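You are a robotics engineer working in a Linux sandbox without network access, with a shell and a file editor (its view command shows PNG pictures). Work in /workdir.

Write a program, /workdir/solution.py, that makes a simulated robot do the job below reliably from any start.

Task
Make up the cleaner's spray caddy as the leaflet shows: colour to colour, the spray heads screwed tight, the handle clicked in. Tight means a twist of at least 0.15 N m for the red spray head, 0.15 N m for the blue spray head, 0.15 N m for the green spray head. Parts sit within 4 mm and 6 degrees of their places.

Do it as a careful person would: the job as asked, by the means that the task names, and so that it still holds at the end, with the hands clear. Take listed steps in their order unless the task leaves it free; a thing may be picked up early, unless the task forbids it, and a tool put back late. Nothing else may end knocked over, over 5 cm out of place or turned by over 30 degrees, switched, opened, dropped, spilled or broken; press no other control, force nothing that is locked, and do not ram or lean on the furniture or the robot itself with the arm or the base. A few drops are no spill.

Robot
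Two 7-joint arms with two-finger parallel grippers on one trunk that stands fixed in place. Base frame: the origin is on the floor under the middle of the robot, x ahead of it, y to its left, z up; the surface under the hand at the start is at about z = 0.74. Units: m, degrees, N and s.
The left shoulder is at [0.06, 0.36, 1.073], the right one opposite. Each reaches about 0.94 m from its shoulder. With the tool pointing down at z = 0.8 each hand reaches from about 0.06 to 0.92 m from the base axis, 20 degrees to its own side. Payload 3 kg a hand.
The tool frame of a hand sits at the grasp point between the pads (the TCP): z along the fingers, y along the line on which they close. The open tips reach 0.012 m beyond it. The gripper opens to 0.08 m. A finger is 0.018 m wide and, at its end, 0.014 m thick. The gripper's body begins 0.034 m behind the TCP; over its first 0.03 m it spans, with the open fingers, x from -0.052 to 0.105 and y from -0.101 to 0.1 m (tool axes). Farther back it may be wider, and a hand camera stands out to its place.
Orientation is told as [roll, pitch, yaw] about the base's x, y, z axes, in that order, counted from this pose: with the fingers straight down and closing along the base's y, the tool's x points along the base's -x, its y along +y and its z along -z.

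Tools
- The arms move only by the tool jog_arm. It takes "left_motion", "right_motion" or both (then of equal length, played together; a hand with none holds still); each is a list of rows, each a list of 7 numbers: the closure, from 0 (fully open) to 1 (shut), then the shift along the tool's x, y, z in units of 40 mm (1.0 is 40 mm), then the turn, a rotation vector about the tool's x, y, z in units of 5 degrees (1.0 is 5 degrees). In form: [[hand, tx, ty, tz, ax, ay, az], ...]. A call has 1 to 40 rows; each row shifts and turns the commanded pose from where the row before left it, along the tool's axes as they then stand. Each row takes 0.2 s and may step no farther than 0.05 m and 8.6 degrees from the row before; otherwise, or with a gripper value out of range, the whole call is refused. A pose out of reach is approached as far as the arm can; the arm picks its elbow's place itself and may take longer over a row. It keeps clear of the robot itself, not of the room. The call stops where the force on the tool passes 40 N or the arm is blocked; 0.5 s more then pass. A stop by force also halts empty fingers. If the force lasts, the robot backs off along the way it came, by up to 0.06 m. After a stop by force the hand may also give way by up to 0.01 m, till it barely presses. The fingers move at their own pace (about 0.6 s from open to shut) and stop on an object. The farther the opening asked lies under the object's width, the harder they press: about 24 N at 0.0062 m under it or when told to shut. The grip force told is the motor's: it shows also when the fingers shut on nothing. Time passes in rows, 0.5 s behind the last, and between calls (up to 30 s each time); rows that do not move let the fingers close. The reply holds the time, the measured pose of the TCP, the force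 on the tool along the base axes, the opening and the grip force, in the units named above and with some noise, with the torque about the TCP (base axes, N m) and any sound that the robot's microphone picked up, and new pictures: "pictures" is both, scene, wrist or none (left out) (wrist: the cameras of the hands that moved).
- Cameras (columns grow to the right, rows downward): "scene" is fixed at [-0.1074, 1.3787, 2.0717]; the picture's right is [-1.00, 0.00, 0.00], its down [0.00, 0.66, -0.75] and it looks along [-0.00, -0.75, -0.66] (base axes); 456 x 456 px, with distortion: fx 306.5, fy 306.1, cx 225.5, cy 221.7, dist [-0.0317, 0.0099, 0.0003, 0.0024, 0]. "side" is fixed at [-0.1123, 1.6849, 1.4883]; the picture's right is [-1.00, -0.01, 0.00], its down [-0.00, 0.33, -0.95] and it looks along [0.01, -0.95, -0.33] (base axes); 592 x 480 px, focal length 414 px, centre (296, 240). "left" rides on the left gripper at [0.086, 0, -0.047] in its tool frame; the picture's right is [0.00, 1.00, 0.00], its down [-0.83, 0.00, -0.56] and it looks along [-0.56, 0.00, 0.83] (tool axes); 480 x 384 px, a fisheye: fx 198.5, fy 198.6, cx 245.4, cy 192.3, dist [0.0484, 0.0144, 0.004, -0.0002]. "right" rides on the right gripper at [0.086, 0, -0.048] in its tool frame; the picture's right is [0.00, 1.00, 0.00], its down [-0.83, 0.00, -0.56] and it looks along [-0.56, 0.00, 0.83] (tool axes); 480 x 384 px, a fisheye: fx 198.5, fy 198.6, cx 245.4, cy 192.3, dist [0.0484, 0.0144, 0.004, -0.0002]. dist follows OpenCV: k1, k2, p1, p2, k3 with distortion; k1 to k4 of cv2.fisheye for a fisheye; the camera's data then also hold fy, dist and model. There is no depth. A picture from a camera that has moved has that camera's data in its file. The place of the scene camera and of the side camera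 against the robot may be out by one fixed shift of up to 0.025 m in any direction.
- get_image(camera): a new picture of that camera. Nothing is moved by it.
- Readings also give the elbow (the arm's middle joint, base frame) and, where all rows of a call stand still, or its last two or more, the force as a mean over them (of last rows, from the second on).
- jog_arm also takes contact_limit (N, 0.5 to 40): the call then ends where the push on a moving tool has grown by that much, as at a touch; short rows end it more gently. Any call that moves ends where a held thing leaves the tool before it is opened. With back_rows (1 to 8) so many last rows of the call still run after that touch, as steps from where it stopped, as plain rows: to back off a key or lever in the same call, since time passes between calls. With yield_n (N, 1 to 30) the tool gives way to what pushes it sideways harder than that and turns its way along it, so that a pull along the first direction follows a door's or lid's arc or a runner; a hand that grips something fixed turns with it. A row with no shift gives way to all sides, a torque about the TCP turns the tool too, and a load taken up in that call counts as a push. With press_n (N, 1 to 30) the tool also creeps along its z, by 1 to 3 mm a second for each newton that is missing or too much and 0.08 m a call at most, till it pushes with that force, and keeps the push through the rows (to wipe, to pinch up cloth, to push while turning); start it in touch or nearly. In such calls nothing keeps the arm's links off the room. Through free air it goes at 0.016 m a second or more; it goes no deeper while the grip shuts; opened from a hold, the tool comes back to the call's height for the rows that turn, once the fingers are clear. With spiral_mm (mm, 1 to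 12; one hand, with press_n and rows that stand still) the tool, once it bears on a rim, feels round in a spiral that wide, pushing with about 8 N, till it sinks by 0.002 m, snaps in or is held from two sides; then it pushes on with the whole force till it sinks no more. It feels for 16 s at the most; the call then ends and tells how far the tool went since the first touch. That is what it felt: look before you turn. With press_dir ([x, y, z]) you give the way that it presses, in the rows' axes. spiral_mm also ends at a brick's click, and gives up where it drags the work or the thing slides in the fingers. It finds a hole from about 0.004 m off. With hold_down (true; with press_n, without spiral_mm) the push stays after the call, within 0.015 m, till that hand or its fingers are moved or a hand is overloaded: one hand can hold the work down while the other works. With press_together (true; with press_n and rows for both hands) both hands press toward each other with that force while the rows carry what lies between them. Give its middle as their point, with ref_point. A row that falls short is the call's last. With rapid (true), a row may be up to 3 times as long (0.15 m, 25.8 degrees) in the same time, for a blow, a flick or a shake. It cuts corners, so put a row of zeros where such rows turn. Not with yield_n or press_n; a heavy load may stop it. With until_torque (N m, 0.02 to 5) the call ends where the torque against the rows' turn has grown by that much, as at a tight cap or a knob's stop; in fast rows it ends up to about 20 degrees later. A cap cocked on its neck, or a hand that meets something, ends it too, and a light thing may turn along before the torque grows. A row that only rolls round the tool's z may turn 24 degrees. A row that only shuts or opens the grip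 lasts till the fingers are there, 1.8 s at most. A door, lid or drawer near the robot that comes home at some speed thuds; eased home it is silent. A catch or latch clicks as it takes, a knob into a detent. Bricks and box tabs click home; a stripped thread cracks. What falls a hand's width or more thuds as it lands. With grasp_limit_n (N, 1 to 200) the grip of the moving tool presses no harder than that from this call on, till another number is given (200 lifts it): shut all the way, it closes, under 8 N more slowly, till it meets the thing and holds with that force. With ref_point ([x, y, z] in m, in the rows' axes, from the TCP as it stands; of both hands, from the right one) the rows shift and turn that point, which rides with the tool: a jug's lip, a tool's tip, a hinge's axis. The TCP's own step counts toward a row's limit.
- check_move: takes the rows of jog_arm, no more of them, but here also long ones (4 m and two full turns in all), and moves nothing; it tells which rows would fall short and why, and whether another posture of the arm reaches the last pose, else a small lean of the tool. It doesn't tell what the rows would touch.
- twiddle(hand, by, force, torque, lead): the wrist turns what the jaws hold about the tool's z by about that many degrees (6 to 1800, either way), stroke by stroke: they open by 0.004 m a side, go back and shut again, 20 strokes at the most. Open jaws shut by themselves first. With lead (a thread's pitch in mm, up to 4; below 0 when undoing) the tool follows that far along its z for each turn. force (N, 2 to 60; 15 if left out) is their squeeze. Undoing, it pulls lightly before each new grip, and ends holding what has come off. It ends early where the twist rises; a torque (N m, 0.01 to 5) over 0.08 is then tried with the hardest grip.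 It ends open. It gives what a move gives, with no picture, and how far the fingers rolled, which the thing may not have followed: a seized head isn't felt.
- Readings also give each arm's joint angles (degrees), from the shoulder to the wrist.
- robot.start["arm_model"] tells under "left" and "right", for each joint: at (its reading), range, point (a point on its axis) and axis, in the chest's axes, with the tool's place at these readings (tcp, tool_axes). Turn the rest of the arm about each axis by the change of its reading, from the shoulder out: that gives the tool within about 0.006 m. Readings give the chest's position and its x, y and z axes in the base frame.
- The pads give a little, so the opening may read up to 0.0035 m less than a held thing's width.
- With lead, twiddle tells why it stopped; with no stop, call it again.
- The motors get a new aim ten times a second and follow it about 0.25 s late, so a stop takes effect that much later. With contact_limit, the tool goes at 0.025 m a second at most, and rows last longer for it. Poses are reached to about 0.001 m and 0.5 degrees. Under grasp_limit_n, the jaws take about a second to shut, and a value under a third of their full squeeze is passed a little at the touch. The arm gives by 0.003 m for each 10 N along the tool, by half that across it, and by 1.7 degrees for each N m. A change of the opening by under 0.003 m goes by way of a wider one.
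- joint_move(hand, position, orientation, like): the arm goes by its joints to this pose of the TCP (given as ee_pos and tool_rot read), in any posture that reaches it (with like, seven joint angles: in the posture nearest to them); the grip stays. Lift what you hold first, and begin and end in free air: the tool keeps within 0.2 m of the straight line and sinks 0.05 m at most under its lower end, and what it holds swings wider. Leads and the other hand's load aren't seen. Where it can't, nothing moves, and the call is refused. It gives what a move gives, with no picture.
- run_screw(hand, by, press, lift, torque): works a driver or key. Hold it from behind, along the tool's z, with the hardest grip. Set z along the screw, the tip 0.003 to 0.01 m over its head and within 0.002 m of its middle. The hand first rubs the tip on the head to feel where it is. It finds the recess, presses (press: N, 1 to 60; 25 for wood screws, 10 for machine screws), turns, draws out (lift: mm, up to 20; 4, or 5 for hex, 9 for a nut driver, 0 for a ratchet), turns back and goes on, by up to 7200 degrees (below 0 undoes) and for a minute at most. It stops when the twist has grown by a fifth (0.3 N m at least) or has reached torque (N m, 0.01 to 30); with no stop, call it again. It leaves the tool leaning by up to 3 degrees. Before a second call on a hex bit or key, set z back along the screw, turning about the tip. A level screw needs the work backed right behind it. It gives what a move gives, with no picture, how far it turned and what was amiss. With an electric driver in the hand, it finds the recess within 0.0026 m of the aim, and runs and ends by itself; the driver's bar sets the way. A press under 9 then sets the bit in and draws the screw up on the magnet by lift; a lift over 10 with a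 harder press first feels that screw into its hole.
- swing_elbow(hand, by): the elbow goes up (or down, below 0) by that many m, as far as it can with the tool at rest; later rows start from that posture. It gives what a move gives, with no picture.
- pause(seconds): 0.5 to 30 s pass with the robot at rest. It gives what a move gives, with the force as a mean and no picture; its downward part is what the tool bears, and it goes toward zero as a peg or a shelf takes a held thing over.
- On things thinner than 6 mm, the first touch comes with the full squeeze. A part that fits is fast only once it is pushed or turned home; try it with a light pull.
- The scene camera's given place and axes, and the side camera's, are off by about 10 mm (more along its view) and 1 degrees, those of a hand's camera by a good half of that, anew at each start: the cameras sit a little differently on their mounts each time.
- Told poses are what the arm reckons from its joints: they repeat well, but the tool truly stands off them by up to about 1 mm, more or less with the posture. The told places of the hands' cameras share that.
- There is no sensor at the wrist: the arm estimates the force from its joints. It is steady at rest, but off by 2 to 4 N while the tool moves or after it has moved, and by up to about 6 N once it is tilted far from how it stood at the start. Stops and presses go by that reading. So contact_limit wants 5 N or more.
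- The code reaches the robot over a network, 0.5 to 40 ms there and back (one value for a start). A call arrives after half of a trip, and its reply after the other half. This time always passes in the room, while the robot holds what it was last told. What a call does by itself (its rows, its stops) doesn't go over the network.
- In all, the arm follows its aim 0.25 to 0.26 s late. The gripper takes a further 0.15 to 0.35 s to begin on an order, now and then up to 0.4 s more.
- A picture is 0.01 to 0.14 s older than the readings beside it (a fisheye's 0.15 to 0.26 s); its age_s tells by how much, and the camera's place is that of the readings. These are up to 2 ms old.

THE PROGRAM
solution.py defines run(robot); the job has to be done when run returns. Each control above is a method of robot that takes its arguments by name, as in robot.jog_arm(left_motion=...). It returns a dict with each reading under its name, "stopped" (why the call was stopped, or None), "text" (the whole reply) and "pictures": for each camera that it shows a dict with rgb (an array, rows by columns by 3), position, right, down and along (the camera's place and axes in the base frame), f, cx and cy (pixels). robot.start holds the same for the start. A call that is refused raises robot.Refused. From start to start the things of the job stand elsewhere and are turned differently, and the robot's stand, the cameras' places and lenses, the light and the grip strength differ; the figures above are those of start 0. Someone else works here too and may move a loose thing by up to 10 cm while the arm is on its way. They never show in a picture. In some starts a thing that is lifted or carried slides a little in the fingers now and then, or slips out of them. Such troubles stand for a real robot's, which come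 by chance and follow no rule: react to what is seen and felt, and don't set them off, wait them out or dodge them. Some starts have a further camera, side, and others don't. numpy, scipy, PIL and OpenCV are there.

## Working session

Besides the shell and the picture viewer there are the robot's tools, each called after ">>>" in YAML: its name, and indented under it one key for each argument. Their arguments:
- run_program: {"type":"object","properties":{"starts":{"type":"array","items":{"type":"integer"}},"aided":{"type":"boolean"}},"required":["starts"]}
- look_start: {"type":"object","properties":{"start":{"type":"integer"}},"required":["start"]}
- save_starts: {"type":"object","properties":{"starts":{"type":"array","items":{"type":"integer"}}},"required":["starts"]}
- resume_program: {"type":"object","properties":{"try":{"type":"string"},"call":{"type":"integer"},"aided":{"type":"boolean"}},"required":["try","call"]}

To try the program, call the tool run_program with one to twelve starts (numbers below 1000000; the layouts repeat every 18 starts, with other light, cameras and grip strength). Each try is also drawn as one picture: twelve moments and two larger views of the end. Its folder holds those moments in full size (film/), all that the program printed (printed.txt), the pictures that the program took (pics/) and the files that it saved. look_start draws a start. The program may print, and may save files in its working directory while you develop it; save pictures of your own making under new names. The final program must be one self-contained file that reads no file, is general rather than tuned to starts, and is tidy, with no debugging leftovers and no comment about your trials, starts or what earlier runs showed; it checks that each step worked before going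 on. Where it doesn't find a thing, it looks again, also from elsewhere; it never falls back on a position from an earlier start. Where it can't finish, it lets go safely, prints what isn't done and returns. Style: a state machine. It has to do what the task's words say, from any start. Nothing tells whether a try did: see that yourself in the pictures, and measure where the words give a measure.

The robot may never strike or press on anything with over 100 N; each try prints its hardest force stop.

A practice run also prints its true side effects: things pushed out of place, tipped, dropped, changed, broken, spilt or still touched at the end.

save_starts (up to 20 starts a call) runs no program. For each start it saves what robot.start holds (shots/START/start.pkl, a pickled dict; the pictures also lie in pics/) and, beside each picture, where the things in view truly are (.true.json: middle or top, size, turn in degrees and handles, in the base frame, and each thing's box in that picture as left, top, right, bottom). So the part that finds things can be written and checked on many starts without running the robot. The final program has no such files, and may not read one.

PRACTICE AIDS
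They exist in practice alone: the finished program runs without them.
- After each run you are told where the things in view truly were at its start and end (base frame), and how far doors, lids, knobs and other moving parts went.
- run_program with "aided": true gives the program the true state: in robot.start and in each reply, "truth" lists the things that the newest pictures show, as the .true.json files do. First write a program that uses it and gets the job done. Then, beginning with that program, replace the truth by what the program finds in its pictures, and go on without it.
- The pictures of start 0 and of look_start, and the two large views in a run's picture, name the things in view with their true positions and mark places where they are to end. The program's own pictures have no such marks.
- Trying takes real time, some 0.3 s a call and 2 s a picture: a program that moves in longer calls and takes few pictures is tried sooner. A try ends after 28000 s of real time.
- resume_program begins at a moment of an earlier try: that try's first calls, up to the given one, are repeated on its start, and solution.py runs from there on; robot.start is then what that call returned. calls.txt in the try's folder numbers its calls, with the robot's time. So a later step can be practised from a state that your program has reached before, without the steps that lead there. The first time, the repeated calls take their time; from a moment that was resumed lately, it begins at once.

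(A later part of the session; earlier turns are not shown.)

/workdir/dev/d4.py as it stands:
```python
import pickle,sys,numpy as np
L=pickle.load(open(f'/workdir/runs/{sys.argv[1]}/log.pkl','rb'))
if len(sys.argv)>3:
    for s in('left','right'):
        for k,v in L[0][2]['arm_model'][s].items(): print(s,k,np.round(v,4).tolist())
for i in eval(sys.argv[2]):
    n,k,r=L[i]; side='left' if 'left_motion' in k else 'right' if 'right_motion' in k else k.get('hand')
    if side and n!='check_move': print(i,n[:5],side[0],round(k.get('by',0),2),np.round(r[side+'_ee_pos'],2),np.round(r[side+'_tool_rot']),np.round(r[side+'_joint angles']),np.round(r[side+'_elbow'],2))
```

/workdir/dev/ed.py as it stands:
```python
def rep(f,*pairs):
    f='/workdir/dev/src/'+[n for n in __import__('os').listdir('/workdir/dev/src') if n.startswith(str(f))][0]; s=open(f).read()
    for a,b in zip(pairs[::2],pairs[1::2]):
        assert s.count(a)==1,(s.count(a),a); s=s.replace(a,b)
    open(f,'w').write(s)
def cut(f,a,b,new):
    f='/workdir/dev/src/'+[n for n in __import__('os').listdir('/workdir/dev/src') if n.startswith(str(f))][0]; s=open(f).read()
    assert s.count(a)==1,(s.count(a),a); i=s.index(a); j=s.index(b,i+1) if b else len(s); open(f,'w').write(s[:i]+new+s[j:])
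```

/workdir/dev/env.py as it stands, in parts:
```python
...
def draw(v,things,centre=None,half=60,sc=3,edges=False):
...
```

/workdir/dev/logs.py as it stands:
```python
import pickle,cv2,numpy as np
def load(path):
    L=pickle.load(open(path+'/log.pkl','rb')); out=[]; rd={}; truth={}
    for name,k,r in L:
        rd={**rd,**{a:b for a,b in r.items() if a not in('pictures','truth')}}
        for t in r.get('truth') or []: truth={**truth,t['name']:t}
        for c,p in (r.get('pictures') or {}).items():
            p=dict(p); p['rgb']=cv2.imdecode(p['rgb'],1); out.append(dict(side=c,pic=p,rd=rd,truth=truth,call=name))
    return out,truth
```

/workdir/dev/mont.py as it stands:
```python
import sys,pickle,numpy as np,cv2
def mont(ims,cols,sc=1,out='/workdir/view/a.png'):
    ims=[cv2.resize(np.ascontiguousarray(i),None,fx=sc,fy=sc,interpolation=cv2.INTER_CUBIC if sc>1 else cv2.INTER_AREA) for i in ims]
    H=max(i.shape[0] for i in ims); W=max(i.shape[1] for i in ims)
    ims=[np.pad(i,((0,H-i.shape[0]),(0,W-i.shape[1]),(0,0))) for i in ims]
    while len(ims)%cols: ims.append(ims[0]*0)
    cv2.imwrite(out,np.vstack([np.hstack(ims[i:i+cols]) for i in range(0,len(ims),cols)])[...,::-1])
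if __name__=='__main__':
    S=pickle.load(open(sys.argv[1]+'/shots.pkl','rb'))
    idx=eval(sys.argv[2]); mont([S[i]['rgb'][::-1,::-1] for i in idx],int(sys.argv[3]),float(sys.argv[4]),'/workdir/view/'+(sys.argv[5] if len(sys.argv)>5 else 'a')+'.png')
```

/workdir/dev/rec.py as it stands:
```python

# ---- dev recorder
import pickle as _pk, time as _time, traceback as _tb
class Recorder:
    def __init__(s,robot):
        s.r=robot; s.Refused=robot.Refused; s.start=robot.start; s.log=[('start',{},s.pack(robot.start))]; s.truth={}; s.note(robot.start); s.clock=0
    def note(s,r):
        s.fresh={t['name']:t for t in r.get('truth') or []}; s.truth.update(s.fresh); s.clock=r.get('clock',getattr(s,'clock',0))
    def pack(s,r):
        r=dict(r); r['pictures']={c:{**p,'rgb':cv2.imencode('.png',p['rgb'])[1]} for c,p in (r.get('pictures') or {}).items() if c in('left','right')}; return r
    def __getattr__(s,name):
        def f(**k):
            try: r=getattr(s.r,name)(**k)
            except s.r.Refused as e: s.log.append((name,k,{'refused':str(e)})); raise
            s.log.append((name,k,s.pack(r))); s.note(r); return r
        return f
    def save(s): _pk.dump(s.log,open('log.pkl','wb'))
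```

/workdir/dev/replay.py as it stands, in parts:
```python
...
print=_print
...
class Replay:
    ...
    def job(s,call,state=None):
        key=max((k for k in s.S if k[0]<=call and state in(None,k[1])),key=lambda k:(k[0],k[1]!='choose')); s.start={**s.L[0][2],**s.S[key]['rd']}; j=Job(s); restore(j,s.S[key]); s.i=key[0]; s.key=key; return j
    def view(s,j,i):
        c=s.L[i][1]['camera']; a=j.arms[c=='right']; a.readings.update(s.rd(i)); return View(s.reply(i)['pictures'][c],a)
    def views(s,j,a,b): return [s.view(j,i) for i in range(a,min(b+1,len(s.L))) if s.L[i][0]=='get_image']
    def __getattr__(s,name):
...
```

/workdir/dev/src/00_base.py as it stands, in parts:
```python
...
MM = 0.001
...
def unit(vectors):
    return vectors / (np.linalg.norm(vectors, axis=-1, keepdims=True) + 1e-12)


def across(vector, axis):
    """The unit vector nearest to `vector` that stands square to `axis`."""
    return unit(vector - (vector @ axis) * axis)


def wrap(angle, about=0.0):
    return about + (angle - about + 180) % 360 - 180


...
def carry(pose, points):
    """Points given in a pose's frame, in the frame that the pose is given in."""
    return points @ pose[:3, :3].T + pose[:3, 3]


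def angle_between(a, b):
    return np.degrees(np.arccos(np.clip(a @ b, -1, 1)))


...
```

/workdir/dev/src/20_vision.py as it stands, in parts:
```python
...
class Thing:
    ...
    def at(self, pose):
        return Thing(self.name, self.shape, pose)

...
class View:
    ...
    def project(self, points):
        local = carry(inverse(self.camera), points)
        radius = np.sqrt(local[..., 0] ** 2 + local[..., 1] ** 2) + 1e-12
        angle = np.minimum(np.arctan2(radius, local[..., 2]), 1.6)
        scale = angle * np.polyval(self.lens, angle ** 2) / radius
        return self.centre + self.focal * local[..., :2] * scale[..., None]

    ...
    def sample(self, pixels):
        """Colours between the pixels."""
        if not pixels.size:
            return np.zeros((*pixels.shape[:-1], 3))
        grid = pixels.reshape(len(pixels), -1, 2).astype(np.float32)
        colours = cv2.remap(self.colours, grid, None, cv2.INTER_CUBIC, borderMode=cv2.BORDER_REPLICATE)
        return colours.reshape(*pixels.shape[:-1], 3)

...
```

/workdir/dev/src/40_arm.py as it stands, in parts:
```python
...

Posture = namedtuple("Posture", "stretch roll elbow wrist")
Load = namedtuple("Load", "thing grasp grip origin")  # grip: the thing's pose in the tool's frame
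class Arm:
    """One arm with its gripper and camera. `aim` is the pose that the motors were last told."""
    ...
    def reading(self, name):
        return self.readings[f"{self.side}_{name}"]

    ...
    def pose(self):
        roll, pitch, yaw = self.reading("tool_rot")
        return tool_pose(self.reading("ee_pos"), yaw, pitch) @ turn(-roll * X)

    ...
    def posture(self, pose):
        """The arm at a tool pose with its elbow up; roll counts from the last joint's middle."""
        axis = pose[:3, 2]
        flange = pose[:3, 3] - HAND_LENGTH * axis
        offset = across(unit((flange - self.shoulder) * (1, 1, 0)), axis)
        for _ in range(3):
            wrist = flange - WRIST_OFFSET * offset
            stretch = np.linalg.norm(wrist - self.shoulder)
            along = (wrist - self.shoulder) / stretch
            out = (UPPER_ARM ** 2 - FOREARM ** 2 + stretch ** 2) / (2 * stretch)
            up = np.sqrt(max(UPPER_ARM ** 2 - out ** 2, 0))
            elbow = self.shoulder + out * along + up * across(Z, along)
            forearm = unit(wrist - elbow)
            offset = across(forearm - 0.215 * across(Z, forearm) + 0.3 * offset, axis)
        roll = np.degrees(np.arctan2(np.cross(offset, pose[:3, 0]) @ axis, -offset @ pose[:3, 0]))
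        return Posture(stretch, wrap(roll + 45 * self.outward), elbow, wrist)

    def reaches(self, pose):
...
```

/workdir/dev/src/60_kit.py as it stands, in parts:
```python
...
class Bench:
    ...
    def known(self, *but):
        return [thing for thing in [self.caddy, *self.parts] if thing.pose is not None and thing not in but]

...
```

```bash
cd /workdir/dev; export OMP_NUM_THREADS=1 OPENBLAS_NUM_THREADS=1; sed -i 's/print(s,k,np.round(v,4).tolist())/print(s,k,v) if k not in("point","axis") or s=="right" else 0/' d4.py; python3 d4.py 016_start5 "list(range(218,249))+[258]" m
```

```text
left at [6.0, 5.56, 4.42, 114.7, -0.55, 59.73, 10.67]
left range [[-164.0, 164.0], [-99.0, 99.0], [-164.0, 164.0], [6.0, 174.0], [-164.0, 164.0], [-33.0, 179.0], [-209.0, 119.0]]
left slides [False, False, False, False, False, False, False]
left tcp [0.6248, 0.2575, -0.0225]
left tool_axes [[-1.0, 0.0001, -0.0006], [0.0001, 1.0, 0.0007], [0.0006, 0.0007, -1.0]]
right at [5.59, 1.43, 1.98, 116.39, -0.08, 62.18, 7.52]
right range [[-164.0, 164.0], [-99.0, 99.0], [-164.0, 164.0], [6.0, 174.0], [-164.0, 164.0], [-33.0, 179.0], [-209.0, 119.0]]
right point [[0.06, -0.36, 0.0], [0.06, -0.36, 0.0], [0.0679, -0.3592, 0.3159], [0.1496, -0.3484, 0.3138], [0.5244, -0.2985, 0.2076], [0.5244, -0.2985, 0.2076], [0.6117, -0.2869, 0.1006]]
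right axis [[0.0, 0.0, 1.0], [-0.0974, 0.9953, 0.0], [0.0249, 0.0024, 0.9997], [-0.1317, 0.9913, 0.0009], [0.8766, 0.1169, -0.4667], [-0.1323, 0.9912, -0.0003], [0.0, -0.0003, -1.0]]
right slides [False, False, False, False, False, False, False]
right tcp [0.6117, -0.2869, 0.0006]
right tool_axes [[-1.0, -0.0014, 0.0], [-0.0014, 1.0, -0.0003], [0.0, -0.0003, -1.0]]
218 jog_a l 0 [0.49 0.1  0.97] [  0.   0. -15.] [-47.   4.  78. 134.  -6.  45.  21.] [0.15 0.34 1.39]
221 jog_a l 0 [0.61 0.39 0.82] [-0.  0. 96.] [-33.  29.  28. 126. -26.  31. 112.] [0.26 0.44 1.31]
223 jog_a l 0 [0.61 0.39 0.82] [-0.  0. 96.] [-33.  29.  28. 126. -26.  31. 112.] [0.26 0.44 1.31]
224 jog_a l 0 [0.61 0.39 0.81] [-0.  0. 96.] [-30.  30.  26. 125. -26.  30. 111.] [0.27 0.44 1.31]
225 jog_a l 0 [0.61 0.39 0.76] [-0.  0. 96.] [-16.  34.  12. 124. -16.  23. 105.] [0.3  0.41 1.29]
226 jog_a l 0 [0.61 0.39 0.76] [ 0.  0. 96.] [-16.  34.  12. 124. -16.  23. 105.] [0.3  0.41 1.29]
227 jog_a l 0 [0.61 0.39 0.79] [ 0.  0. 96.] [-17.  30.  13. 125. -15.  26. 104.] [0.28 0.41 1.3 ]
228 jog_a l 0 [0.43 0.4  0.79] [  -0.   -0. -134.] [ -31.   14.   19.  159.  -27.   10. -120.] [0.2  0.42 1.36]
229 jog_a l 0 [0.43 0.4  0.79] [  -0.   -0. -134.] [ -31.   14.   19.  159.  -27.   10. -120.] [0.2  0.42 1.36]
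231 jog_a l 0 [0.43 0.4  0.77] [   0.    0. -135.] [ -26.   17.   12.  157.  -34.    7. -116.] [0.22 0.42 1.35]
232 jog_a l 0 [0.43 0.4  0.76] [   0.    0. -135.] [ -23.   19.    9.  157.  -36.    5. -114.] [0.23 0.42 1.34]
233 jog_a l 0 [0.43 0.4  0.76] [   0.    0. -135.] [ -23.   19.    9.  157.  -36.    5. -114.] [0.23 0.42 1.34]
234 jog_a l 0 [0.43 0.4  0.82] [   0.    0. -135.] [ -39.    7.   30.  161.  -16.   13. -130.] [0.17 0.4  1.38]
237 jog_a l 0 [0.39 0.36 0.79] [  -0.   49. -135.] [   2.   11.   11.  163. -117.   47.   -9.] [0.2  0.34 1.37]
239 jog_a l 0 [0.4  0.37 0.79] [  -0.   49. -135.] [   1.   13.   10.  162. -119.   48.   -8.] [0.21 0.34 1.36]
240 jog_a l 0 [0.42 0.39 0.76] [  -0.   49. -135.] [  -2.   21.    7.  156. -126.   49.   -5.] [0.25 0.36 1.34]
241 jog_a l 0 [0.42 0.39 0.76] [  -0.   49. -135.] [  -1.   21.    7.  156. -126.   49.   -5.] [0.25 0.35 1.34]
242 jog_a l 0 [0.42 0.39 0.78] [  -0.   49. -135.] [  -2.   15.    7.  159. -124.   46.   -9.] [0.22 0.36 1.36]
243 jog_a l 0 [0.44 0.41 0.82] [ -0. -48. -45.] [ -96.   55.   47.  143. -131.  -12.   26.] [0.09 0.66 1.21]
245 jog_a l 0 [0.44 0.41 0.8 ] [ -0. -48. -45.] [ -96.   58.   46.  142. -132.  -10.   24.] [0.09 0.66 1.19]
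246 jog_a l 0 [0.44 0.41 0.79] [ -0. -48. -45.] [ -96.   60.   45.  141. -132.  -10.   23.] [0.09 0.67 1.18]
247 jog_a l 0 [0.44 0.41 0.79] [ -0. -48. -45.] [ -96.   60.   45.  141. -132.  -10.   23.] [0.09 0.67 1.18]
248 jog_a l 0 [0.41 0.44 0.83] [ -0. -48. -45.] [ -98.   49.   44.  144. -131.  -19.   25.] [0.08 0.64 1.24]
258 swing l 0.14 [0.41 0.44 0.83] [ -0. -48. -45.] [ -81.   38.   26.  150. -102.  -32.   -2.] [0.14 0.6  1.27]
```

```bash
cd /workdir/dev; export OMP_NUM_THREADS=1 OPENBLAS_NUM_THREADS=1; sed -n '/PICK handle/,$p' ../runs/016_start0/dev.txt | awk '!/ err /||/squeegee|brush|handle/' | cut -c1-190 | head -75
```

```text
[489 931.1s] PICK handle
  push [497] 45.0 went 45.4 hit False z 0.8809 F [-0.6, -0.4, -0.2]
  plan right cost 1.7 w 18 skew 0 lean 0 final True opening 0.0177
   handle err [ 0.7 -0.3  0.7] tilt 0.1/0 yaw -0.1/0.0 foot 0.803
[499 946.0s] PUT_IN handle
  grip [501] [-0.5  0.2  0.4] [ 0.  -0.1  0. ] handle err [1.4 0.5 0.5] tilt 0.1/0 yaw -14.1/-14.0 foot 0.932
  grip [503] [-1.2  0.3  0.4] [0.  0.4 0. ] handle err [ 2.2  0.5 -0.7] tilt 0.3/0 yaw -14.1/-14.0 foot 0.805
  push [505] 39.0 went 37.5 hit True z 0.8882 F [4.2, -0.4, -1.5]
  > The handle is in.
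   handle err [ 1.2  0.2 -0.8] tilt 0.9/0 yaw -14.4/-14.0 foot 0.752
[508 962.3s] CLICK handle
  push [512] 20.0 went 5.5 hit True z 0.9088 F [-0.7, -1.7, 0.4]
  > The handle has clicked in.
   handle err [ 1.2  0.2 -0.8] tilt 0.9/0 yaw -14.4/-14.0 foot 0.752
[513 973.1s] PICK squeegee
  push [520] 45.0 went 45.4 hit False z 0.8471 F [-0.3, -0.2, 0.5]
  plan right cost 2.7 w 8 skew 0 lean 15 final True opening 0.0094
   squeegee err [-3.1  1.1 -0.5] tilt 0.4/0 yaw 0.5/0.0 foot 0.804
[522 985.8s] PUT_IN squeegee
  grip [524] [0.1 0.1 0.1] [0.  0.1 0.2] squeegee err [-3.4  1.4 -0.7] tilt 0.3/0 yaw -14.8/-15.0 foot 0.936
  grip [526] [ 0.   0.1 -0. ] [0. 0. 0.] squeegee err [-3.6  1.9 -0.3] tilt 0.2/0 yaw -14.1/-14.0 foot 0.806
  grip [528] [-0.   0.2  0.1] [ 0.  0. -0.] squeegee err [-3.3  1.9 -1. ] tilt 0.1/0 yaw -14.1/-14.0 foot 0.806
  push [530] 45.0 went 9.5 hit True z 0.8828 F [0.0, -0.5, -0.3]
  push [532] 39.8 went 4.5 hit True z 0.8824 F [-0.1, 0.2, 0.7]
  push [534] 39.4 went 5.3 hit True z 0.8814 F [0.4, 0.3, -1.3]
  push [536] 38.4 went 5.3 hit True z 0.8806 F [-0.6, 0.1, -0.8]
  push [537] 33.6 went 3.2 hit True z 0.8774 F [-0.5, -0.8, -1.6]
  push [539] 34.4 went 3.8 hit True z 0.8776 F [-0.7, 0.0, -0.4]
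  push [540] 30.6 went 1.4 hit True z 0.8762 F [-1.1, -0.4, -1.0]
  push [542] 33.2 went 4.8 hit True z 0.8763 F [-0.1, 0.1, -0.1]
  push [543] 29.3 went 0.5 hit True z 0.8760 F [-0.2, -0.1, 1.1]
  push [545] 32.7 went 3.6 hit True z 0.8761 F [0.2, -0.4, 1.3]
  push [546] 29.1 went 1.3 hit True z 0.8750 F [-1.4, -0.2, 1.7]
  push [548] 32.0 went 4.7 hit True z 0.8745 F [-0.7, -0.9, -0.3]
  push [549] 27.5 went 0.9 hit True z 0.8736 F [0.3, -0.7, -1.0]
  push [551] 30.7 went 3.5 hit True z 0.8743 F [0.2, -0.5, -1.1]
  push [552] 27.3 went 1.0 hit True z 0.8736 F [-0.4, -0.8, 0.4]
  push [554] 30.6 went 27.8 hit False z 0.8497 F [0.4, 0.3, 1.5]
  > The squeegee is in.
   squeegee err [-24.2   7.5  -9.8] tilt 0.8/66 yaw -13.1/-14.0 foot 0.746
[557 1035.7s] PICK brush
  push [564] 45.0 went 45.2 hit False z 0.8658 F [0.3, -0.9, -0.8]
  plan right cost 1.8 w 25 skew 0 lean 0 final True opening 0.0246
   brush err [ 1.2  0.4 -0.4] tilt 0.2/1 yaw 143.4/-90.0 foot 0.828
[566 1050.3s] PUT_IN brush
  grip [568] [ 0.7  1.2 -1. ] [-0.3 -1.   0. ] brush err [1.9 0.2 1. ] tilt 1.0/0 yaw 30.7/157.0 foot 0.937
  grip [570] [1.5 0.2 0. ] [-0.5 -5.8  0.1] brush err [ 3.6 -2.6  0.9] tilt 5.6/1 yaw 30.6/157.0 foot 0.806
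  grip [572] [-1.  0.  0.] [0.4 5.5 0. ] brush err [1.6 1.2 1. ] tilt 5.6/7 yaw 31.1/158.0 foot 0.805
  grip [574] [ 1.2 -0.1  0.1] [-0.5 -5.3  0.1] brush err [ 3.7 -2.4  1. ] tilt 4.9/2 yaw 31.0/158.0 foot 0.807
  push [577] 45.0 went 7.6 hit True z 0.9023 F [0.5, -1.5, -0.1]
  push [579] 41.2 went 3.4 hit True z 0.9026 F [0.4, -1.9, -0.4]
  push [581] 41.5 went 4.3 hit True z 0.9024 F [-0.2, -1.5, -0.6]
  push [583] 41.3 went 3.3 hit True z 0.9026 F [0.1, -0.3, -0.1]
  push [585] 41.5 went 4.5 hit True z 0.9022 F [-0.5, -1.1, 0.5]
  push [587] 41.1 went 3.9 hit True z 0.9023 F [-0.5, -1.4, -0.6]
  push [589] 41.2 went 3.7 hit True z 0.9025 F [-0.4, -0.8, -0.7]
  push [591] 41.7 went 4.3 hit True z 0.9025 F [0.0, -0.9, -0.3]
  push [593] 41.4 went 4.1 hit True z 0.9027 F [0.6, -0.9, 0.7]
  push [595] 41.6 went 3.6 hit True z 0.9025 F [-0.5, -1.4, -0.1]
  push [597] 41.4 went 3.9 hit True z 0.9027 F [0.0, -1.8, -0.8]
  push [599] 41.6 went 3.9 hit True z 0.9024 F [-1.0, -1.9, -0.5]
  push [601] 41.3 went 3.8 hit True z 0.9022 F [0.0, -1.4, -0.7]
  push [603] 41.1 went 4.0 hit True z 0.9023 F [-0.1, -0.5, -0.5]
  push [605] 41.2 went 3.9 hit True z 0.9023 F [-0.6, -1.4, 0.7]
  push [607] 41.2 went 3.5 hit True z 0.9026 F [0.0, -1.6, 0.1]
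  push [609] 41.5 went 4.4 hit True z 0.9024 F [-0.3, -1.4, -0.2]
  !! [609] the brush does not go in
   brush err [ 6.3 -3.2  0.5] tilt 0.3/9 yaw 30.6/158.0 foot 0.78
  > PUT_IN: the brush does not go in
[609 1107.2s] RECOVER brush
   brush err [ 6.5 -4.3  0.1] tilt 0.3/9 yaw 30.6/158.0 foot 0.841
[610 1109.2s] PUT_IN brush
  grip [612] [-1.5  0.   0.2] [1.9 7.8 0. ] brush err [1.2 0.9 0.4] tilt 7.7/9 yaw 30.8/158.0 foot 0.935
  grip [614] [ 1.5 -1.5 -0.2] [-0.3 -2.3 -0.1] brush err [-0.6  1.6  1. ] tilt 2.2/1 yaw -149.2/-22.0 foot 0.806
  grip [616] [ 0.1 -0.   0.1] [-0.  0. -0.] brush err [-0.5  1.3  0.8] tilt 0.2/3 yaw -149.4/-23.0 foot 0.805
```

```bash
cd /workdir/dev; export OMP_NUM_THREADS=1 OPENBLAS_NUM_THREADS=1; grep -H "squeegee err" ../runs/01[56]*/dev.txt | awk -F: '{c[$1]++; if(c[$1]<2||/grip/)print}' | cut -c9-170; cat > d3.py <<'E'
"""d3.py [-z half scale] run:call ... draws the belief (as the replayed program has it) on the last picture before the call"""
from replay import *
ims=[]; A=sys.argv[1:]; zoom=None
if A[0]=='-z': zoom=int(A[1]),float(A[2]); A=A[3:]
for a in A:
    run,i=a.split(':'); i=int(i); R=Replay(run)
    while R.L[i][0]!='get_image': i-=1
    j=R.job(i-1)
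    if R.key[1] not in('survey',):
        R.stop=i
        try: getattr(j,R.key[1])()
        except (Done,Trouble) as e: print(a,repr(e))
    v=R.view(j,i)
    if j.arm.load: j.arm.load.thing.pose=v.tool@j.arm.load.grip
    ims.append(draw(v,j.bench.known(),j.part.middle,*zoom) if zoom else draw(v,j.bench.known(),sc=1.5))
mont(ims,2 if len(ims)<5 else 3)
E
python3 d3.py -z 120 3 016_start0:517 016_start0:528 016_start0:557 016_start0:570
```

```text
015_start13/dev.txt:   squeegee err [-1.5  0.4  0.9] tilt 0.2/0 yaw -0.2/0.0 foot 0.745
015_start13/dev.txt:  grip [415] [-3.5  1.3  1.8] [0.1 0.1 0.2] squeegee err [-1.   2.7  0.2] tilt 0.1/0 yaw 86.9/87.0 foot 0.935
015_start13/dev.txt:  grip [417] [-0.1  0.1 -0. ] [ 0. -0. -0.] squeegee err [-1.7  2.9  0.2] tilt 0.1/0 yaw 86.9/87.0 foot 0.807
016_start0/dev.txt:   squeegee err [0.7 1.3 0.3] tilt 0.3/0 yaw -0.1/0.0 foot 0.745
016_start0/dev.txt:  grip [524] [0.1 0.1 0.1] [0.  0.1 0.2] squeegee err [-3.4  1.4 -0.7] tilt 0.3/0 yaw -14.8/-15.0 foot 0.936
016_start0/dev.txt:  grip [526] [ 0.   0.1 -0. ] [0. 0. 0.] squeegee err [-3.6  1.9 -0.3] tilt 0.2/0 yaw -14.1/-14.0 foot 0.806
016_start0/dev.txt:  grip [528] [-0.   0.2  0.1] [ 0.  0. -0.] squeegee err [-3.3  1.9 -1. ] tilt 0.1/0 yaw -14.1/-14.0 foot 0.806
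016_start11/dev.txt:   squeegee err [ 0.4 -1.1 -0.5] tilt 0.4/0 yaw -0.1/0.0 foot 0.745
016_start11/dev.txt:  grip [423] [ 0.1 -0.   0.1] [-0.1  0.  -0.1] squeegee err [-2.7 -2.1 -1. ] tilt 0.4/0 yaw -165.4/15.0 foot 0.936
016_start11/dev.txt:  grip [425] [ 0.1 -0.1  0.1] [-0.1  0.  -0.1] squeegee err [-2.8 -0.9 -0.6] tilt 0.4/0 yaw -165.4/15.0 foot 0.807
016_start12/dev.txt:   squeegee err [-2.  -0.1 -0.3] tilt 0.3/0 yaw -0.2/0.0 foot 0.745
016_start15/dev.txt:   squeegee err [0.1 0.9 0.1] tilt 0.5/0 yaw -0.2/0.0 foot 0.745
016_start2/dev.txt:   squeegee err [1.4 0.3 0.2] tilt 0.1/0 yaw -179.9/0.0 foot 0.745
016_start5/dev.txt:   squeegee err [-1.1  0.4  0.5] tilt 0.3/0 yaw -0.1/0.0 foot 0.745
016_start0:517 Done(518, 'jog_arm')
016_start0:528 Done(529, 'jog_arm')
The squeegee is in.
016_start0:570 Done(571, 'jog_arm')
```

View /workdir/view/a.png

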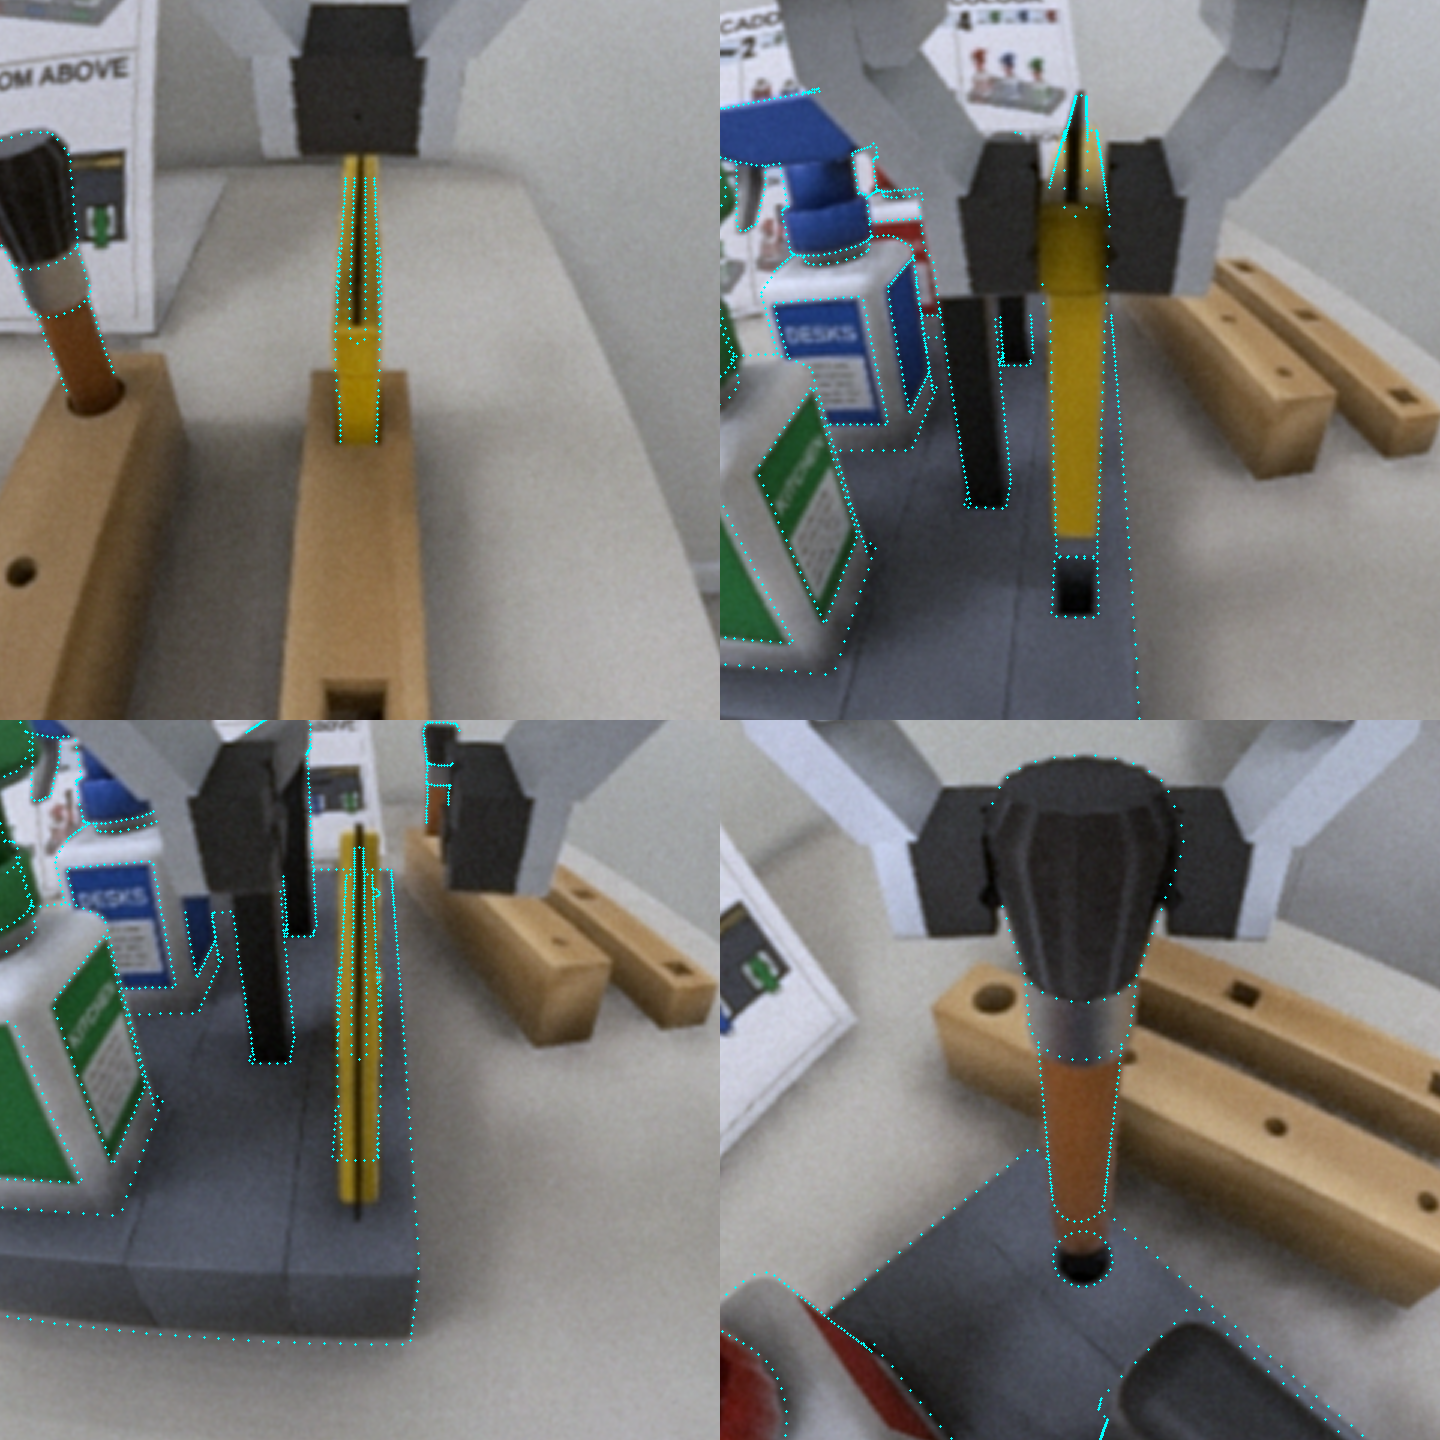

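```bash
cd /workdir/dev; export OMP_NUM_THREADS=1 OPENBLAS_NUM_THREADS=1; git init -q . 2>/dev/null; git add src >/dev/null 2>&1; git -c user.name=a -c user.email=a@b commit -qm run016 2>&1 | tail -1; cp -r src /tmp/src016
python3 - <<'E'
from ed import *
rep(40,'"stretch roll elbow wrist"','"stretch twist bend roll elbow wrist"',
'''            offset = across(forearm - 0.215 * across(Z, forearm) + 0.3 * offset, axis)
        roll = np.degrees(np.arctan2(np.cross(offset, pose[:3, 0]) @ axis, -offset @ pose[:3, 0]))
        return Posture(stretch, wrap(roll + 45 * self.outward), elbow, wrist)
''','''            above = across(elbow - self.shoulder, forearm)
            spindle = unit(forearm - 0.215 * above)
            offset = across(spindle + 0.3 * offset, axis)
        twist = angle_between(across(axis, spindle), -across(above, spindle))
        bend = np.degrees(np.arctan2(spindle @ offset, spindle @ axis))
        roll = np.degrees(np.arctan2(np.cross(offset, pose[:3, 0]) @ axis, -offset @ pose[:3, 0]))
        return Posture(stretch, twist, bend, wrap(roll + 45 * self.outward), elbow, wrist)
''')
E
cat > d2.py <<'E'
from env import *
rows=[]
for run in sys.argv[1:]:
    L=pickle.load(open(f'/workdir/runs/{run}/log.pkl','rb')); rd=dict(L[0][2]); arms={k:Arm(None,k,rd) for k in('left','right')}; last=None
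    for i,(n,k,r) in enumerate(L):
        if n in('check_move','get_image') or 'refused' in r: continue
        rd.update(r); side='left' if 'left_motion' in k else 'right' if 'right_motion' in k else k.get('hand')
        if not side: continue
        a=arms[side]; p=a.posture(a.pose); q=a.reading('joint angles'); e=np.array([abs(q[4])-p.twist,q[5]-p.bend,wrap(a.roll-p.roll)])
        rows.append(e)
        if (abs(e).max()>22 or p.bend<25) and (last is None or abs(e-last).max()>8): print(run[4:],i,n[:3],side[0],a.pose[:3,3],f'lean {angle_between(a.pose[:3,2],-Z):.0f} model {p.twist:.0f} {p.bend:.0f} {p.roll:.0f} real',np.round(q).astype(int),round(a.roll)); last=e
print(np.percentile(rows,[1,5,50,95,99],axis=0))
E
python3 d2.py 016_start0 016_start11 016_start2 016_start5 | cut -c1-150
```

```text
bash: line 113: git: command not found
start0 20 jog l [ 0.63 -0.12  0.97] lean 0 model 0 67 -116 real [  17   47   36   71  -27   70 -148] -103
start0 63 jog l [ 0.58 -0.04  0.97] lean 15 model 14 37 0 real [-16  33  57 111 -29  41 -17] 28
start0 68 jog l [ 0.63 -0.12  0.97] lean 0 model 0 66 -116 real [  14   49   40   71  -31   71 -146] -102
start0 87 jog r [ 0.58 -0.07  0.97] lean 20 model 24 57 22 real [-18  29  58 110 -48  69 -52] 7
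start0 89 jog r [ 0.63 -0.11  0.97] lean 0 model 0 52 116 real [ -37   45   73  106  -47   66 -132] 87
start0 95 jog l [0.64 0.17 0.9 ] lean 15 model 20 25 94 real [-27  28  47 121 -52  36  70] 114
start0 102 jog l [ 0.72 -0.1   0.91] lean 15 model 8 46 71 real [  8  60  46  68 -54  57  45] 90
start0 114 jog l [0.73 0.08 0.9 ] lean 0 model 0 56 -18 real [ -1  48  32  80 -27  60 -49] -4
start0 149 jog r [ 0.72 -0.27  0.92] lean 0 model 0 51 -31 real [-21  35  33  98 -24  54   0] -45
start0 179 jog r [ 0.61 -0.07  0.92] lean 0 model 0 47 93 real [ -22   36   55  109  -36   55 -116] 70
start0 213 jog l [0.43 0.23 0.81] lean 0 model 0 13 64 real [  9   9   9 158  -6  13  24] 69
start0 222 jog r [0.43 0.23 0.84] lean 0 model 0 47 -103 real [ 36  45  26  91 -25  50  72] -117
start0 332 jog l [0.44 0.23 0.82] lean 0 model 1 16 19 real [ 23   9  -4 155   1  16 -27] 18
start0 341 jog r [0.43 0.22 0.84] lean 0 model 0 46 -58 real [ 29  47  34  92 -32  51  31] -76
start0 378 jog r [ 0.61 -0.07  0.97] lean 0 model 0 53 16 real [-15  26  48 108 -23  57 -46] 1
start0 424 jog l [0.8  0.05 0.84] lean 30 model 22 15 -106 real [  27   53   -5   84  -10   14 -157] -112
start0 520 jog r [ 0.75 -0.36  0.85] lean 15 model 1 23 -46 real [ -3  37   3 105  -5  24   4] -48
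start0 662 jog l [ 0.57 -0.15  0.97] lean 20 model 21 68 -28 real [ 23  45  38  76 -47  78 -62] -17
start0 664 jog l [ 0.63 -0.12  0.97] lean 0 model 0 66 -116 real [   8   55   54   70  -43   75 -142] -97
start0 687 jog r [ 0.63 -0.11  0.97] lean 0 model 0 52 116 real [ -34   40   67  107  -41   63 -135] 90
start0 708 jog l [ 0.57 -0.15  0.97] lean 20 model 21 68 -28 real [ 24  45  38  76 -47  78 -62] -17
start0 710 jog l [ 0.63 -0.12  0.97] lean 0 model 0 67 -116 real [   8   55   53   69  -43   76 -142] -97
start0 718 jog r [ 0.77 -0.33  1.04] lean 5 model 0 79 -47 real [-25  42  42  70 -26  82  15] -60
start0 728 jog r [ 0.56 -0.18  0.97] lean 15 model 17 30 3 real [-69  20  87 137 -20  31 -22] -23
start0 730 jog r [ 0.58 -0.07  0.97] lean 20 model 23 57 22 real [-20  31  61 109 -50  70 -51] 6
start0 733 jog r [ 0.63 -0.11  0.97] lean 0 model 0 52 116 real [ -21   27   50  108  -25   56 -145] 100
start0 753 jog l [ 0.57 -0.15  0.97] lean 20 model 21 68 -28 real [ 24  44  36  76 -46  76 -62] -17
start0 755 jog l [ 0.63 -0.12  0.97] lean 0 model 0 66 -116 real [   8   54   52   70  -41   75 -143] -98
start0 778 jog r [ 0.63 -0.11  0.97] lean 0 model 0 52 116 real [ -35   40   68  107  -42   63 -135] 90
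start0 797 jog l [ 0.58 -0.04  0.97] lean 15 model 14 37 1 real [-14  32  55 111 -27  40 -18] 27
start0 802 jog l [ 0.63 -0.12  0.97] lean 0 model 0 67 -115 real [  14   49   41   70  -32   72 -146] -101
start0 805 jog r [ 0.44 -0.23  1.04] lean 15 model 13 66 -93 real [-50 -36  58 139  40  79  25] -70
start0 824 jog r [ 0.63 -0.11  0.97] lean 0 model 0 52 116 real [ -25   29   54  108  -28   57 -142] 98
start0 827 jog r [ 0.36 -0.52  1.1 ] lean 0 model 0 68 -17 real [-71 -48  36 149  27  75 -53] 8
start0 832 jog l [0.77 0.33 1.04] lean 5 model 0 78 47 real [-24  41  39  70 -24  82  14] 59
start0 842 jog l [ 0.58 -0.04  0.97] lean 15 model 14 37 -0 real [-23  41  66 110 -41  45 -10] 35
start0 847 jog l [ 0.63 -0.12  0.97] lean 0 model 0 66 -116 real [  13   50   43   71  -33   72 -146] -101
start0 869 jog r [ 0.63 -0.11  0.97] lean 0 model 0 53 116 real [ -34   40   68  107  -41   63 -135] 90
start0 886 jog l [ 0.58 -0.12  0.97] lean 0 model 0 61 107 real [ 10  42  43  84 -30  66  78] 123
start0 888 jog l [ 0.58 -0.04  0.97] lean 15 model 14 37 0 real [-24  42  68 110 -43  46  -9] 36
start0 893 jog l [ 0.63 -0.12  0.97] lean 0 model 0 66 -116 real [  13   49   42   71  -32   71 -146] -101
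start0 908 jog r [ 0.58 -0.1   0.97] lean 0 model 0 50 -107 real [-90 -32 110 116  36  58  38] -84
start0 917 jog r [ 0.36 -0.52  1.1 ] lean 0 model 0 68 -17 real [-145   64  132  147  -42   87   11] -56
start11 41 jog r [0.6  0.05 0.97] lean 0 model 0 57 116 real [   4   34   40   94  -25   61 -146] 101
start11 46 jog l [0.8 0.1 0.9] lean 15 model 8 40 69 real [ -1  50  28  78 -36  46  38] 83
start11 67 jog l [0.67 0.23 0.84] lean 0 model 0 38 -16 real [-27  40  41 109 -37  45 -38] 7
start11 85 jog l [0.48 0.2  0.84] lean 0 model 0 23 -7 real [ -2  10  21 148  -9  23 -46] -1
start11 100 jog r [ 0.72 -0.22  0.92] lean 1 model 0 50 -39 real [-20  37  37  97 -26  54   9] -54
start11 109 jog r [0.67 0.11 1.02] lean 0 model 0 78 112 real [  11   60   57   52  -46   87 -142] 97
start11 141 jog r [ 0.66 -0.23  0.86] lean 0 model 1 39 -130 real [ 43  32 -31 113  24  42  69] -114
start11 157 jog l [0.81 0.38 0.83] lean 40 model 83 9 -46 real [  12   49  -21   96  -48   -2 -109] -64
start11 163 jog l [0.85 0.39 0.81] lean 40 model 73 9 -56 real [   6   55  -14   87  -46    2 -114] -69
start11 187 jog l [0.67 0.11 0.92] lean 0 model 0 50 -152 real [  -7   34   34  100  -23   53 -183] -138
start11 211 jog l [0.67 0.11 0.91] lean 0 model 0 50 -153 real [ -17   40   46   99  -34   56 -177] -132
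start11 237 jog l [0.43 0.3  0.82] lean 0 model 1 14 -81 real [ -27    6   33  160  -13   14 -116] -72
start11 315 jog l [0.89 0.27 0.83] lean 43 model 162 -1 -119 real [   3   60    0   77  -26   -1 -155] -110
start11 317 jog l [0.9  0.27 0.83] lean 43 model 151 -1 -124 real [   2   63    2   74  -26    0 -156] -111
start11 318 jog l [0.93 0.27 0.79] lean 43 model 8 5 -128 real [   1   75    6   56  -25    7 -160] -116
start11 327 jog l [0.36 0.52 1.1 ] lean 0 model 0 69 16 real [ 24 -54 -42 148 -33  80   2] 47
start11 419 jog r [ 0.75 -0.31  0.85] lean 15 model 4 23 -52 real [ 20  38 -16 105  18  24  -8] -37
start11 424 jog r [ 0.45 -0.05  0.91] lean 15 model 20 18 -86 real [ 48   4 -11 146 -18  18  39] -84
start11 427 jog r [ 0.45 -0.05  0.85] lean 15 model 36 10 -97 real [ 49  14 -12 146 -23   8  45] -90
start11 429 jog r [ 0.44 -0.06  0.9 ] lean 15 model 23 16 -89 real [ 49   3 -11 148 -21  16  43] -88
start11 433 jog r [ 0.36 -0.52  1.1 ] lean 0 model 0 69 -17 real [ 19 -51 -38 149 -30  77   0] -45
start11 476 jog r [0.6  0.05 0.97] lean 0 model 0 57 115 real [   3   34   41   94  -26   61 -146] 100
start2 53 jog l [0.64 0.11 0.91] lean 1 model 0 45 -94 real [  -9   30   35  108  -23   48 -125] -80
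start2 84 jog l [0.42 0.22 0.84] lean 0 model 0 19 102 real [ 19   3   2 158  -1  19  57] 102
start2 99 jog r [ 0.67 -0.17  0.92] lean 0 model 0 48 -40 real [-17  32  38 105 -24  52  11] -56
start2 106 jog r [0.64 0.11 1.02] lean 0 model 0 73 -22 real [ 12  49  45  65 -33  78  -9] -36
start2 185 jog r [0.53 0.08 1.01] lean 1 model 1 58 124 real [ -10   38   66  100  -39   68 -147] 102
start2 213 jog l [0.86 0.32 0.83] lean 35 model 48 20 -22 real [ 12  55 -12  79  60  25 -73] -28
start2 220 jog l [0.42 0.43 0.81] lean 35 model 159 18 -125 real [  12    8  -21  156  157   20 -164] -118
start2 228 jog l [0.45 0.43 0.84] lean 0 model 1 20 36 real [ 78  33 -78 151  60  38 -51] -6
start2 232 jog l [0.46 0.43 0.79] lean 0 model 2 12 37 real [ 64  38 -61 146  71  35 -58] -13
start2 235 swi l [0.46 0.43 0.81] lean 0 model 2 16 37 real [ 33  14 -37 153  27  18 -28] 17
start2 299 jog l [0.43 0.42 0.78] lean 0 model 1 8 -100 real [  -5   13   -3  159    6    8 -148] -104
start2 313 jog l [0.44 0.43 0.82] lean 48 model 98 44 -116 real [ -94   53   46  139 -137  -16   33] 78
start2 315 jog l [0.44 0.43 0.8 ] lean 47 model 105 43 -123 real [ -99   58   48  140 -138   -9   30] 75
start2 318 jog l [0.41 0.46 0.83] lean 47 model 95 44 -118 real [-103   49   48  143 -138  -17   29] 74
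start2 333 swi l [0.41 0.46 0.83] lean 47 model 95 44 -118 real [ -86   38   30  150 -102  -29   -5] 40
start2 334 jog l [0.42 0.43 0.84] lean 13 model 51 12 14 real [  20   23  -49  142 -118  -33  119] 164
start2 338 jog l [0.41 0.43 0.87] lean 14 model 44 13 17 real [  27   18  -58  145 -121  -32  120] 165
start5 46 jog l [0.74 0.05 0.9 ] lean 0 model 0 59 -51 real [  2  51  33  74 -29  63 -83] -38
start5 82 jog r [0.43 0.23 0.9 ] lean 0 model 0 53 -41 real [ 22  48  46  88 -39  60  16] -61
start5 95 jog r [ 0.45 -0.12  0.85] lean 0 model 1 25 3 real [ 19  11  12 145  -4  25 -44] -1
start5 164 jog l [0.49 0.1  0.98] lean 30 model 49 20 -59 real [ -14   -9   44  148  -36   16 -113] -68
start5 169 jog l [0.49 0.1  0.95] lean 30 model 59 17 -50 real [-20  -2  49 146 -56  16 -97] -52
start5 172 jog l [0.47 0.1  0.97] lean 30 model 56 20 -51 real [ -13  -11   46  152  -42   14 -106] -61
start5 179 jog l [0.49 0.1  0.92] lean 0 model 0 38 -152 real [ -49   42   82  132  -54   56 -161] -116
start5 206 jog l [0.49 0.1  0.91] lean 0 model 0 38 -85 real [ -46   33   77  133  -44   49 -100] -54
start5 215 jog l [0.49 0.1  0.91] lean 0 model 0 37 64 real [-34  16  64 135 -23  40  36] 81
start5 231 jog l [0.43 0.4  0.77] lean 0 model 2 4 -95 real [ -26   17   12  157  -34    7 -116] -71
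start5 234 jog l [0.43 0.4  0.82] lean 0 model 0 13 -96 real [ -39    7   30  161  -16   13 -130] -84
start5 243 jog l [0.44 0.41 0.82] lean 48 model 102 44 -117 real [ -96   55   47  143 -131  -12   26] 71
start5 248 jog l [0.41 0.44 0.83] lean 48 model 94 45 -115 real [ -98   49   44  144 -131  -19   25] 70
start5 258 swi l [0.41 0.44 0.83] lean 48 model 94 45 -116 real [ -81   38   26  150 -102  -32   -2] 43
start5 259 jog l [0.39 0.47 0.94] lean 28 model 49 36 -46 real [-113   19   77  139 -163  -33  103] 148
[[ -13.6   -54.33 -164.2 ]
 [  -1.79   -0.88  -18.04]
 [   9.22    0.66   -1.09]
 [  36.34    6.97   16.77]
 [  71.44   16.97   37.29]]
```

```bash
cd /workdir/dev; export OMP_NUM_THREADS=1 OPENBLAS_NUM_THREADS=1; python3 - <<'E'
from replay import *
R=Replay('016_start0'); j=R.job(569); v=R.view(j,570); t=j.part.at(v.tool@j.arm.load.grip)
p=v.project(carry(t.pose,np.outer(np.arange(85,-25,-7)*MM,Z))); c=v.sample(p); l=np.log(c+.06)
print(np.c_[p,c,l[:,0]-l[:,2],l[:,0]-l[:,1]])
for run in('015_start13','016_start0','016_start11','016_start2','016_start5'):
    print(run)
    for ln in open(f'/workdir/runs/{run}/dev.txt'):
        if ln.startswith('  grip'):
            import re; n=[float(x) for x in re.findall(r'-?\d+\.\d*',ln)]
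            if max(map(abs,n[:6]))>1.6 and 'brush' not in ln: print(ln.rstrip())
E
```

```text
[[246.04 226.8    0.34   0.34   0.37  -0.07   0.  ]
 [246.14 218.07   0.33   0.32   0.35  -0.05   0.02]
 [246.24 210.13   0.65   0.4    0.2    1.01   0.43]
 [246.32 202.89   0.65   0.39   0.21   0.99   0.46]
 [246.4  196.27   0.67   0.39   0.21   1.     0.47]
 [246.47 190.2    0.63   0.38   0.21   0.94   0.45]
 [246.53 184.64   0.62   0.39   0.19   1.     0.43]
 [246.59 179.52   0.62   0.38   0.21   0.93   0.44]
 [246.65 174.81   0.62   0.38   0.22   0.88   0.42]
 [246.69 170.45   0.62   0.4    0.25   0.78   0.39]
 [246.74 166.41   0.58   0.38   0.23   0.8    0.39]
 [246.78 162.67   0.57   0.38   0.25   0.72   0.37]
 [246.82 159.19   0.55   0.37   0.27   0.62   0.34]
 [246.86 155.94   0.48   0.33   0.24   0.6    0.32]
 [246.89 152.91   0.28   0.22   0.16   0.43   0.21]
 [246.92 150.08   0.07   0.08   0.08  -0.08  -0.06]]
015_start13
  grip [210] [-5.3  1.2  2.8] [2.  6.3 0.6] red spray head err [-4.2 -1.7 -3. ] tilt 6.5/0 yaw -170.7/-169.0 foot 0.921
  grip [415] [-3.5  1.3  1.8] [0.1 0.1 0.2] squeegee err [-1.   2.7  0.2] tilt 0.1/0 yaw 86.9/87.0 foot 0.935
016_start0
016_start11
016_start2
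  grip [164] [ 0.6 -0.3  3. ] [ 0.1 -0.   0. ] red refill err [0.8 0.3 1. ] tilt 0.2/0 yaw 152.2/-40.0 foot 0.9
  grip [182] [ 1.  -0.1  3.2] [ 0.7 -0.4 -0. ] blue refill err [0.4 0.6 1.3] tilt 0.8/1 yaw 122.0/-24.0 foot 0.903
  grip [184] [1.7 0.8 0.3] [-0.1 -0.2  0. ] blue refill err [1.2 0.2 0.8] tilt 0.4/1 yaw -57.5/156.0 foot 0.902
  grip [221] [-1.5  0.5  0. ] [ 0.9 -3.2 -0. ] red spray head err [-4.8  0.7  1.9] tilt 3.5/1 yaw 179.1/179.0 foot 0.764
  grip [314] [ 2.7 -0.  -0.1] [ 2.9 -0.8 -1.5] blue spray head err [-1.1  1.2  1.1] tilt 3.2/7 yaw -136.4/-136.0 foot 0.758
016_start5
```

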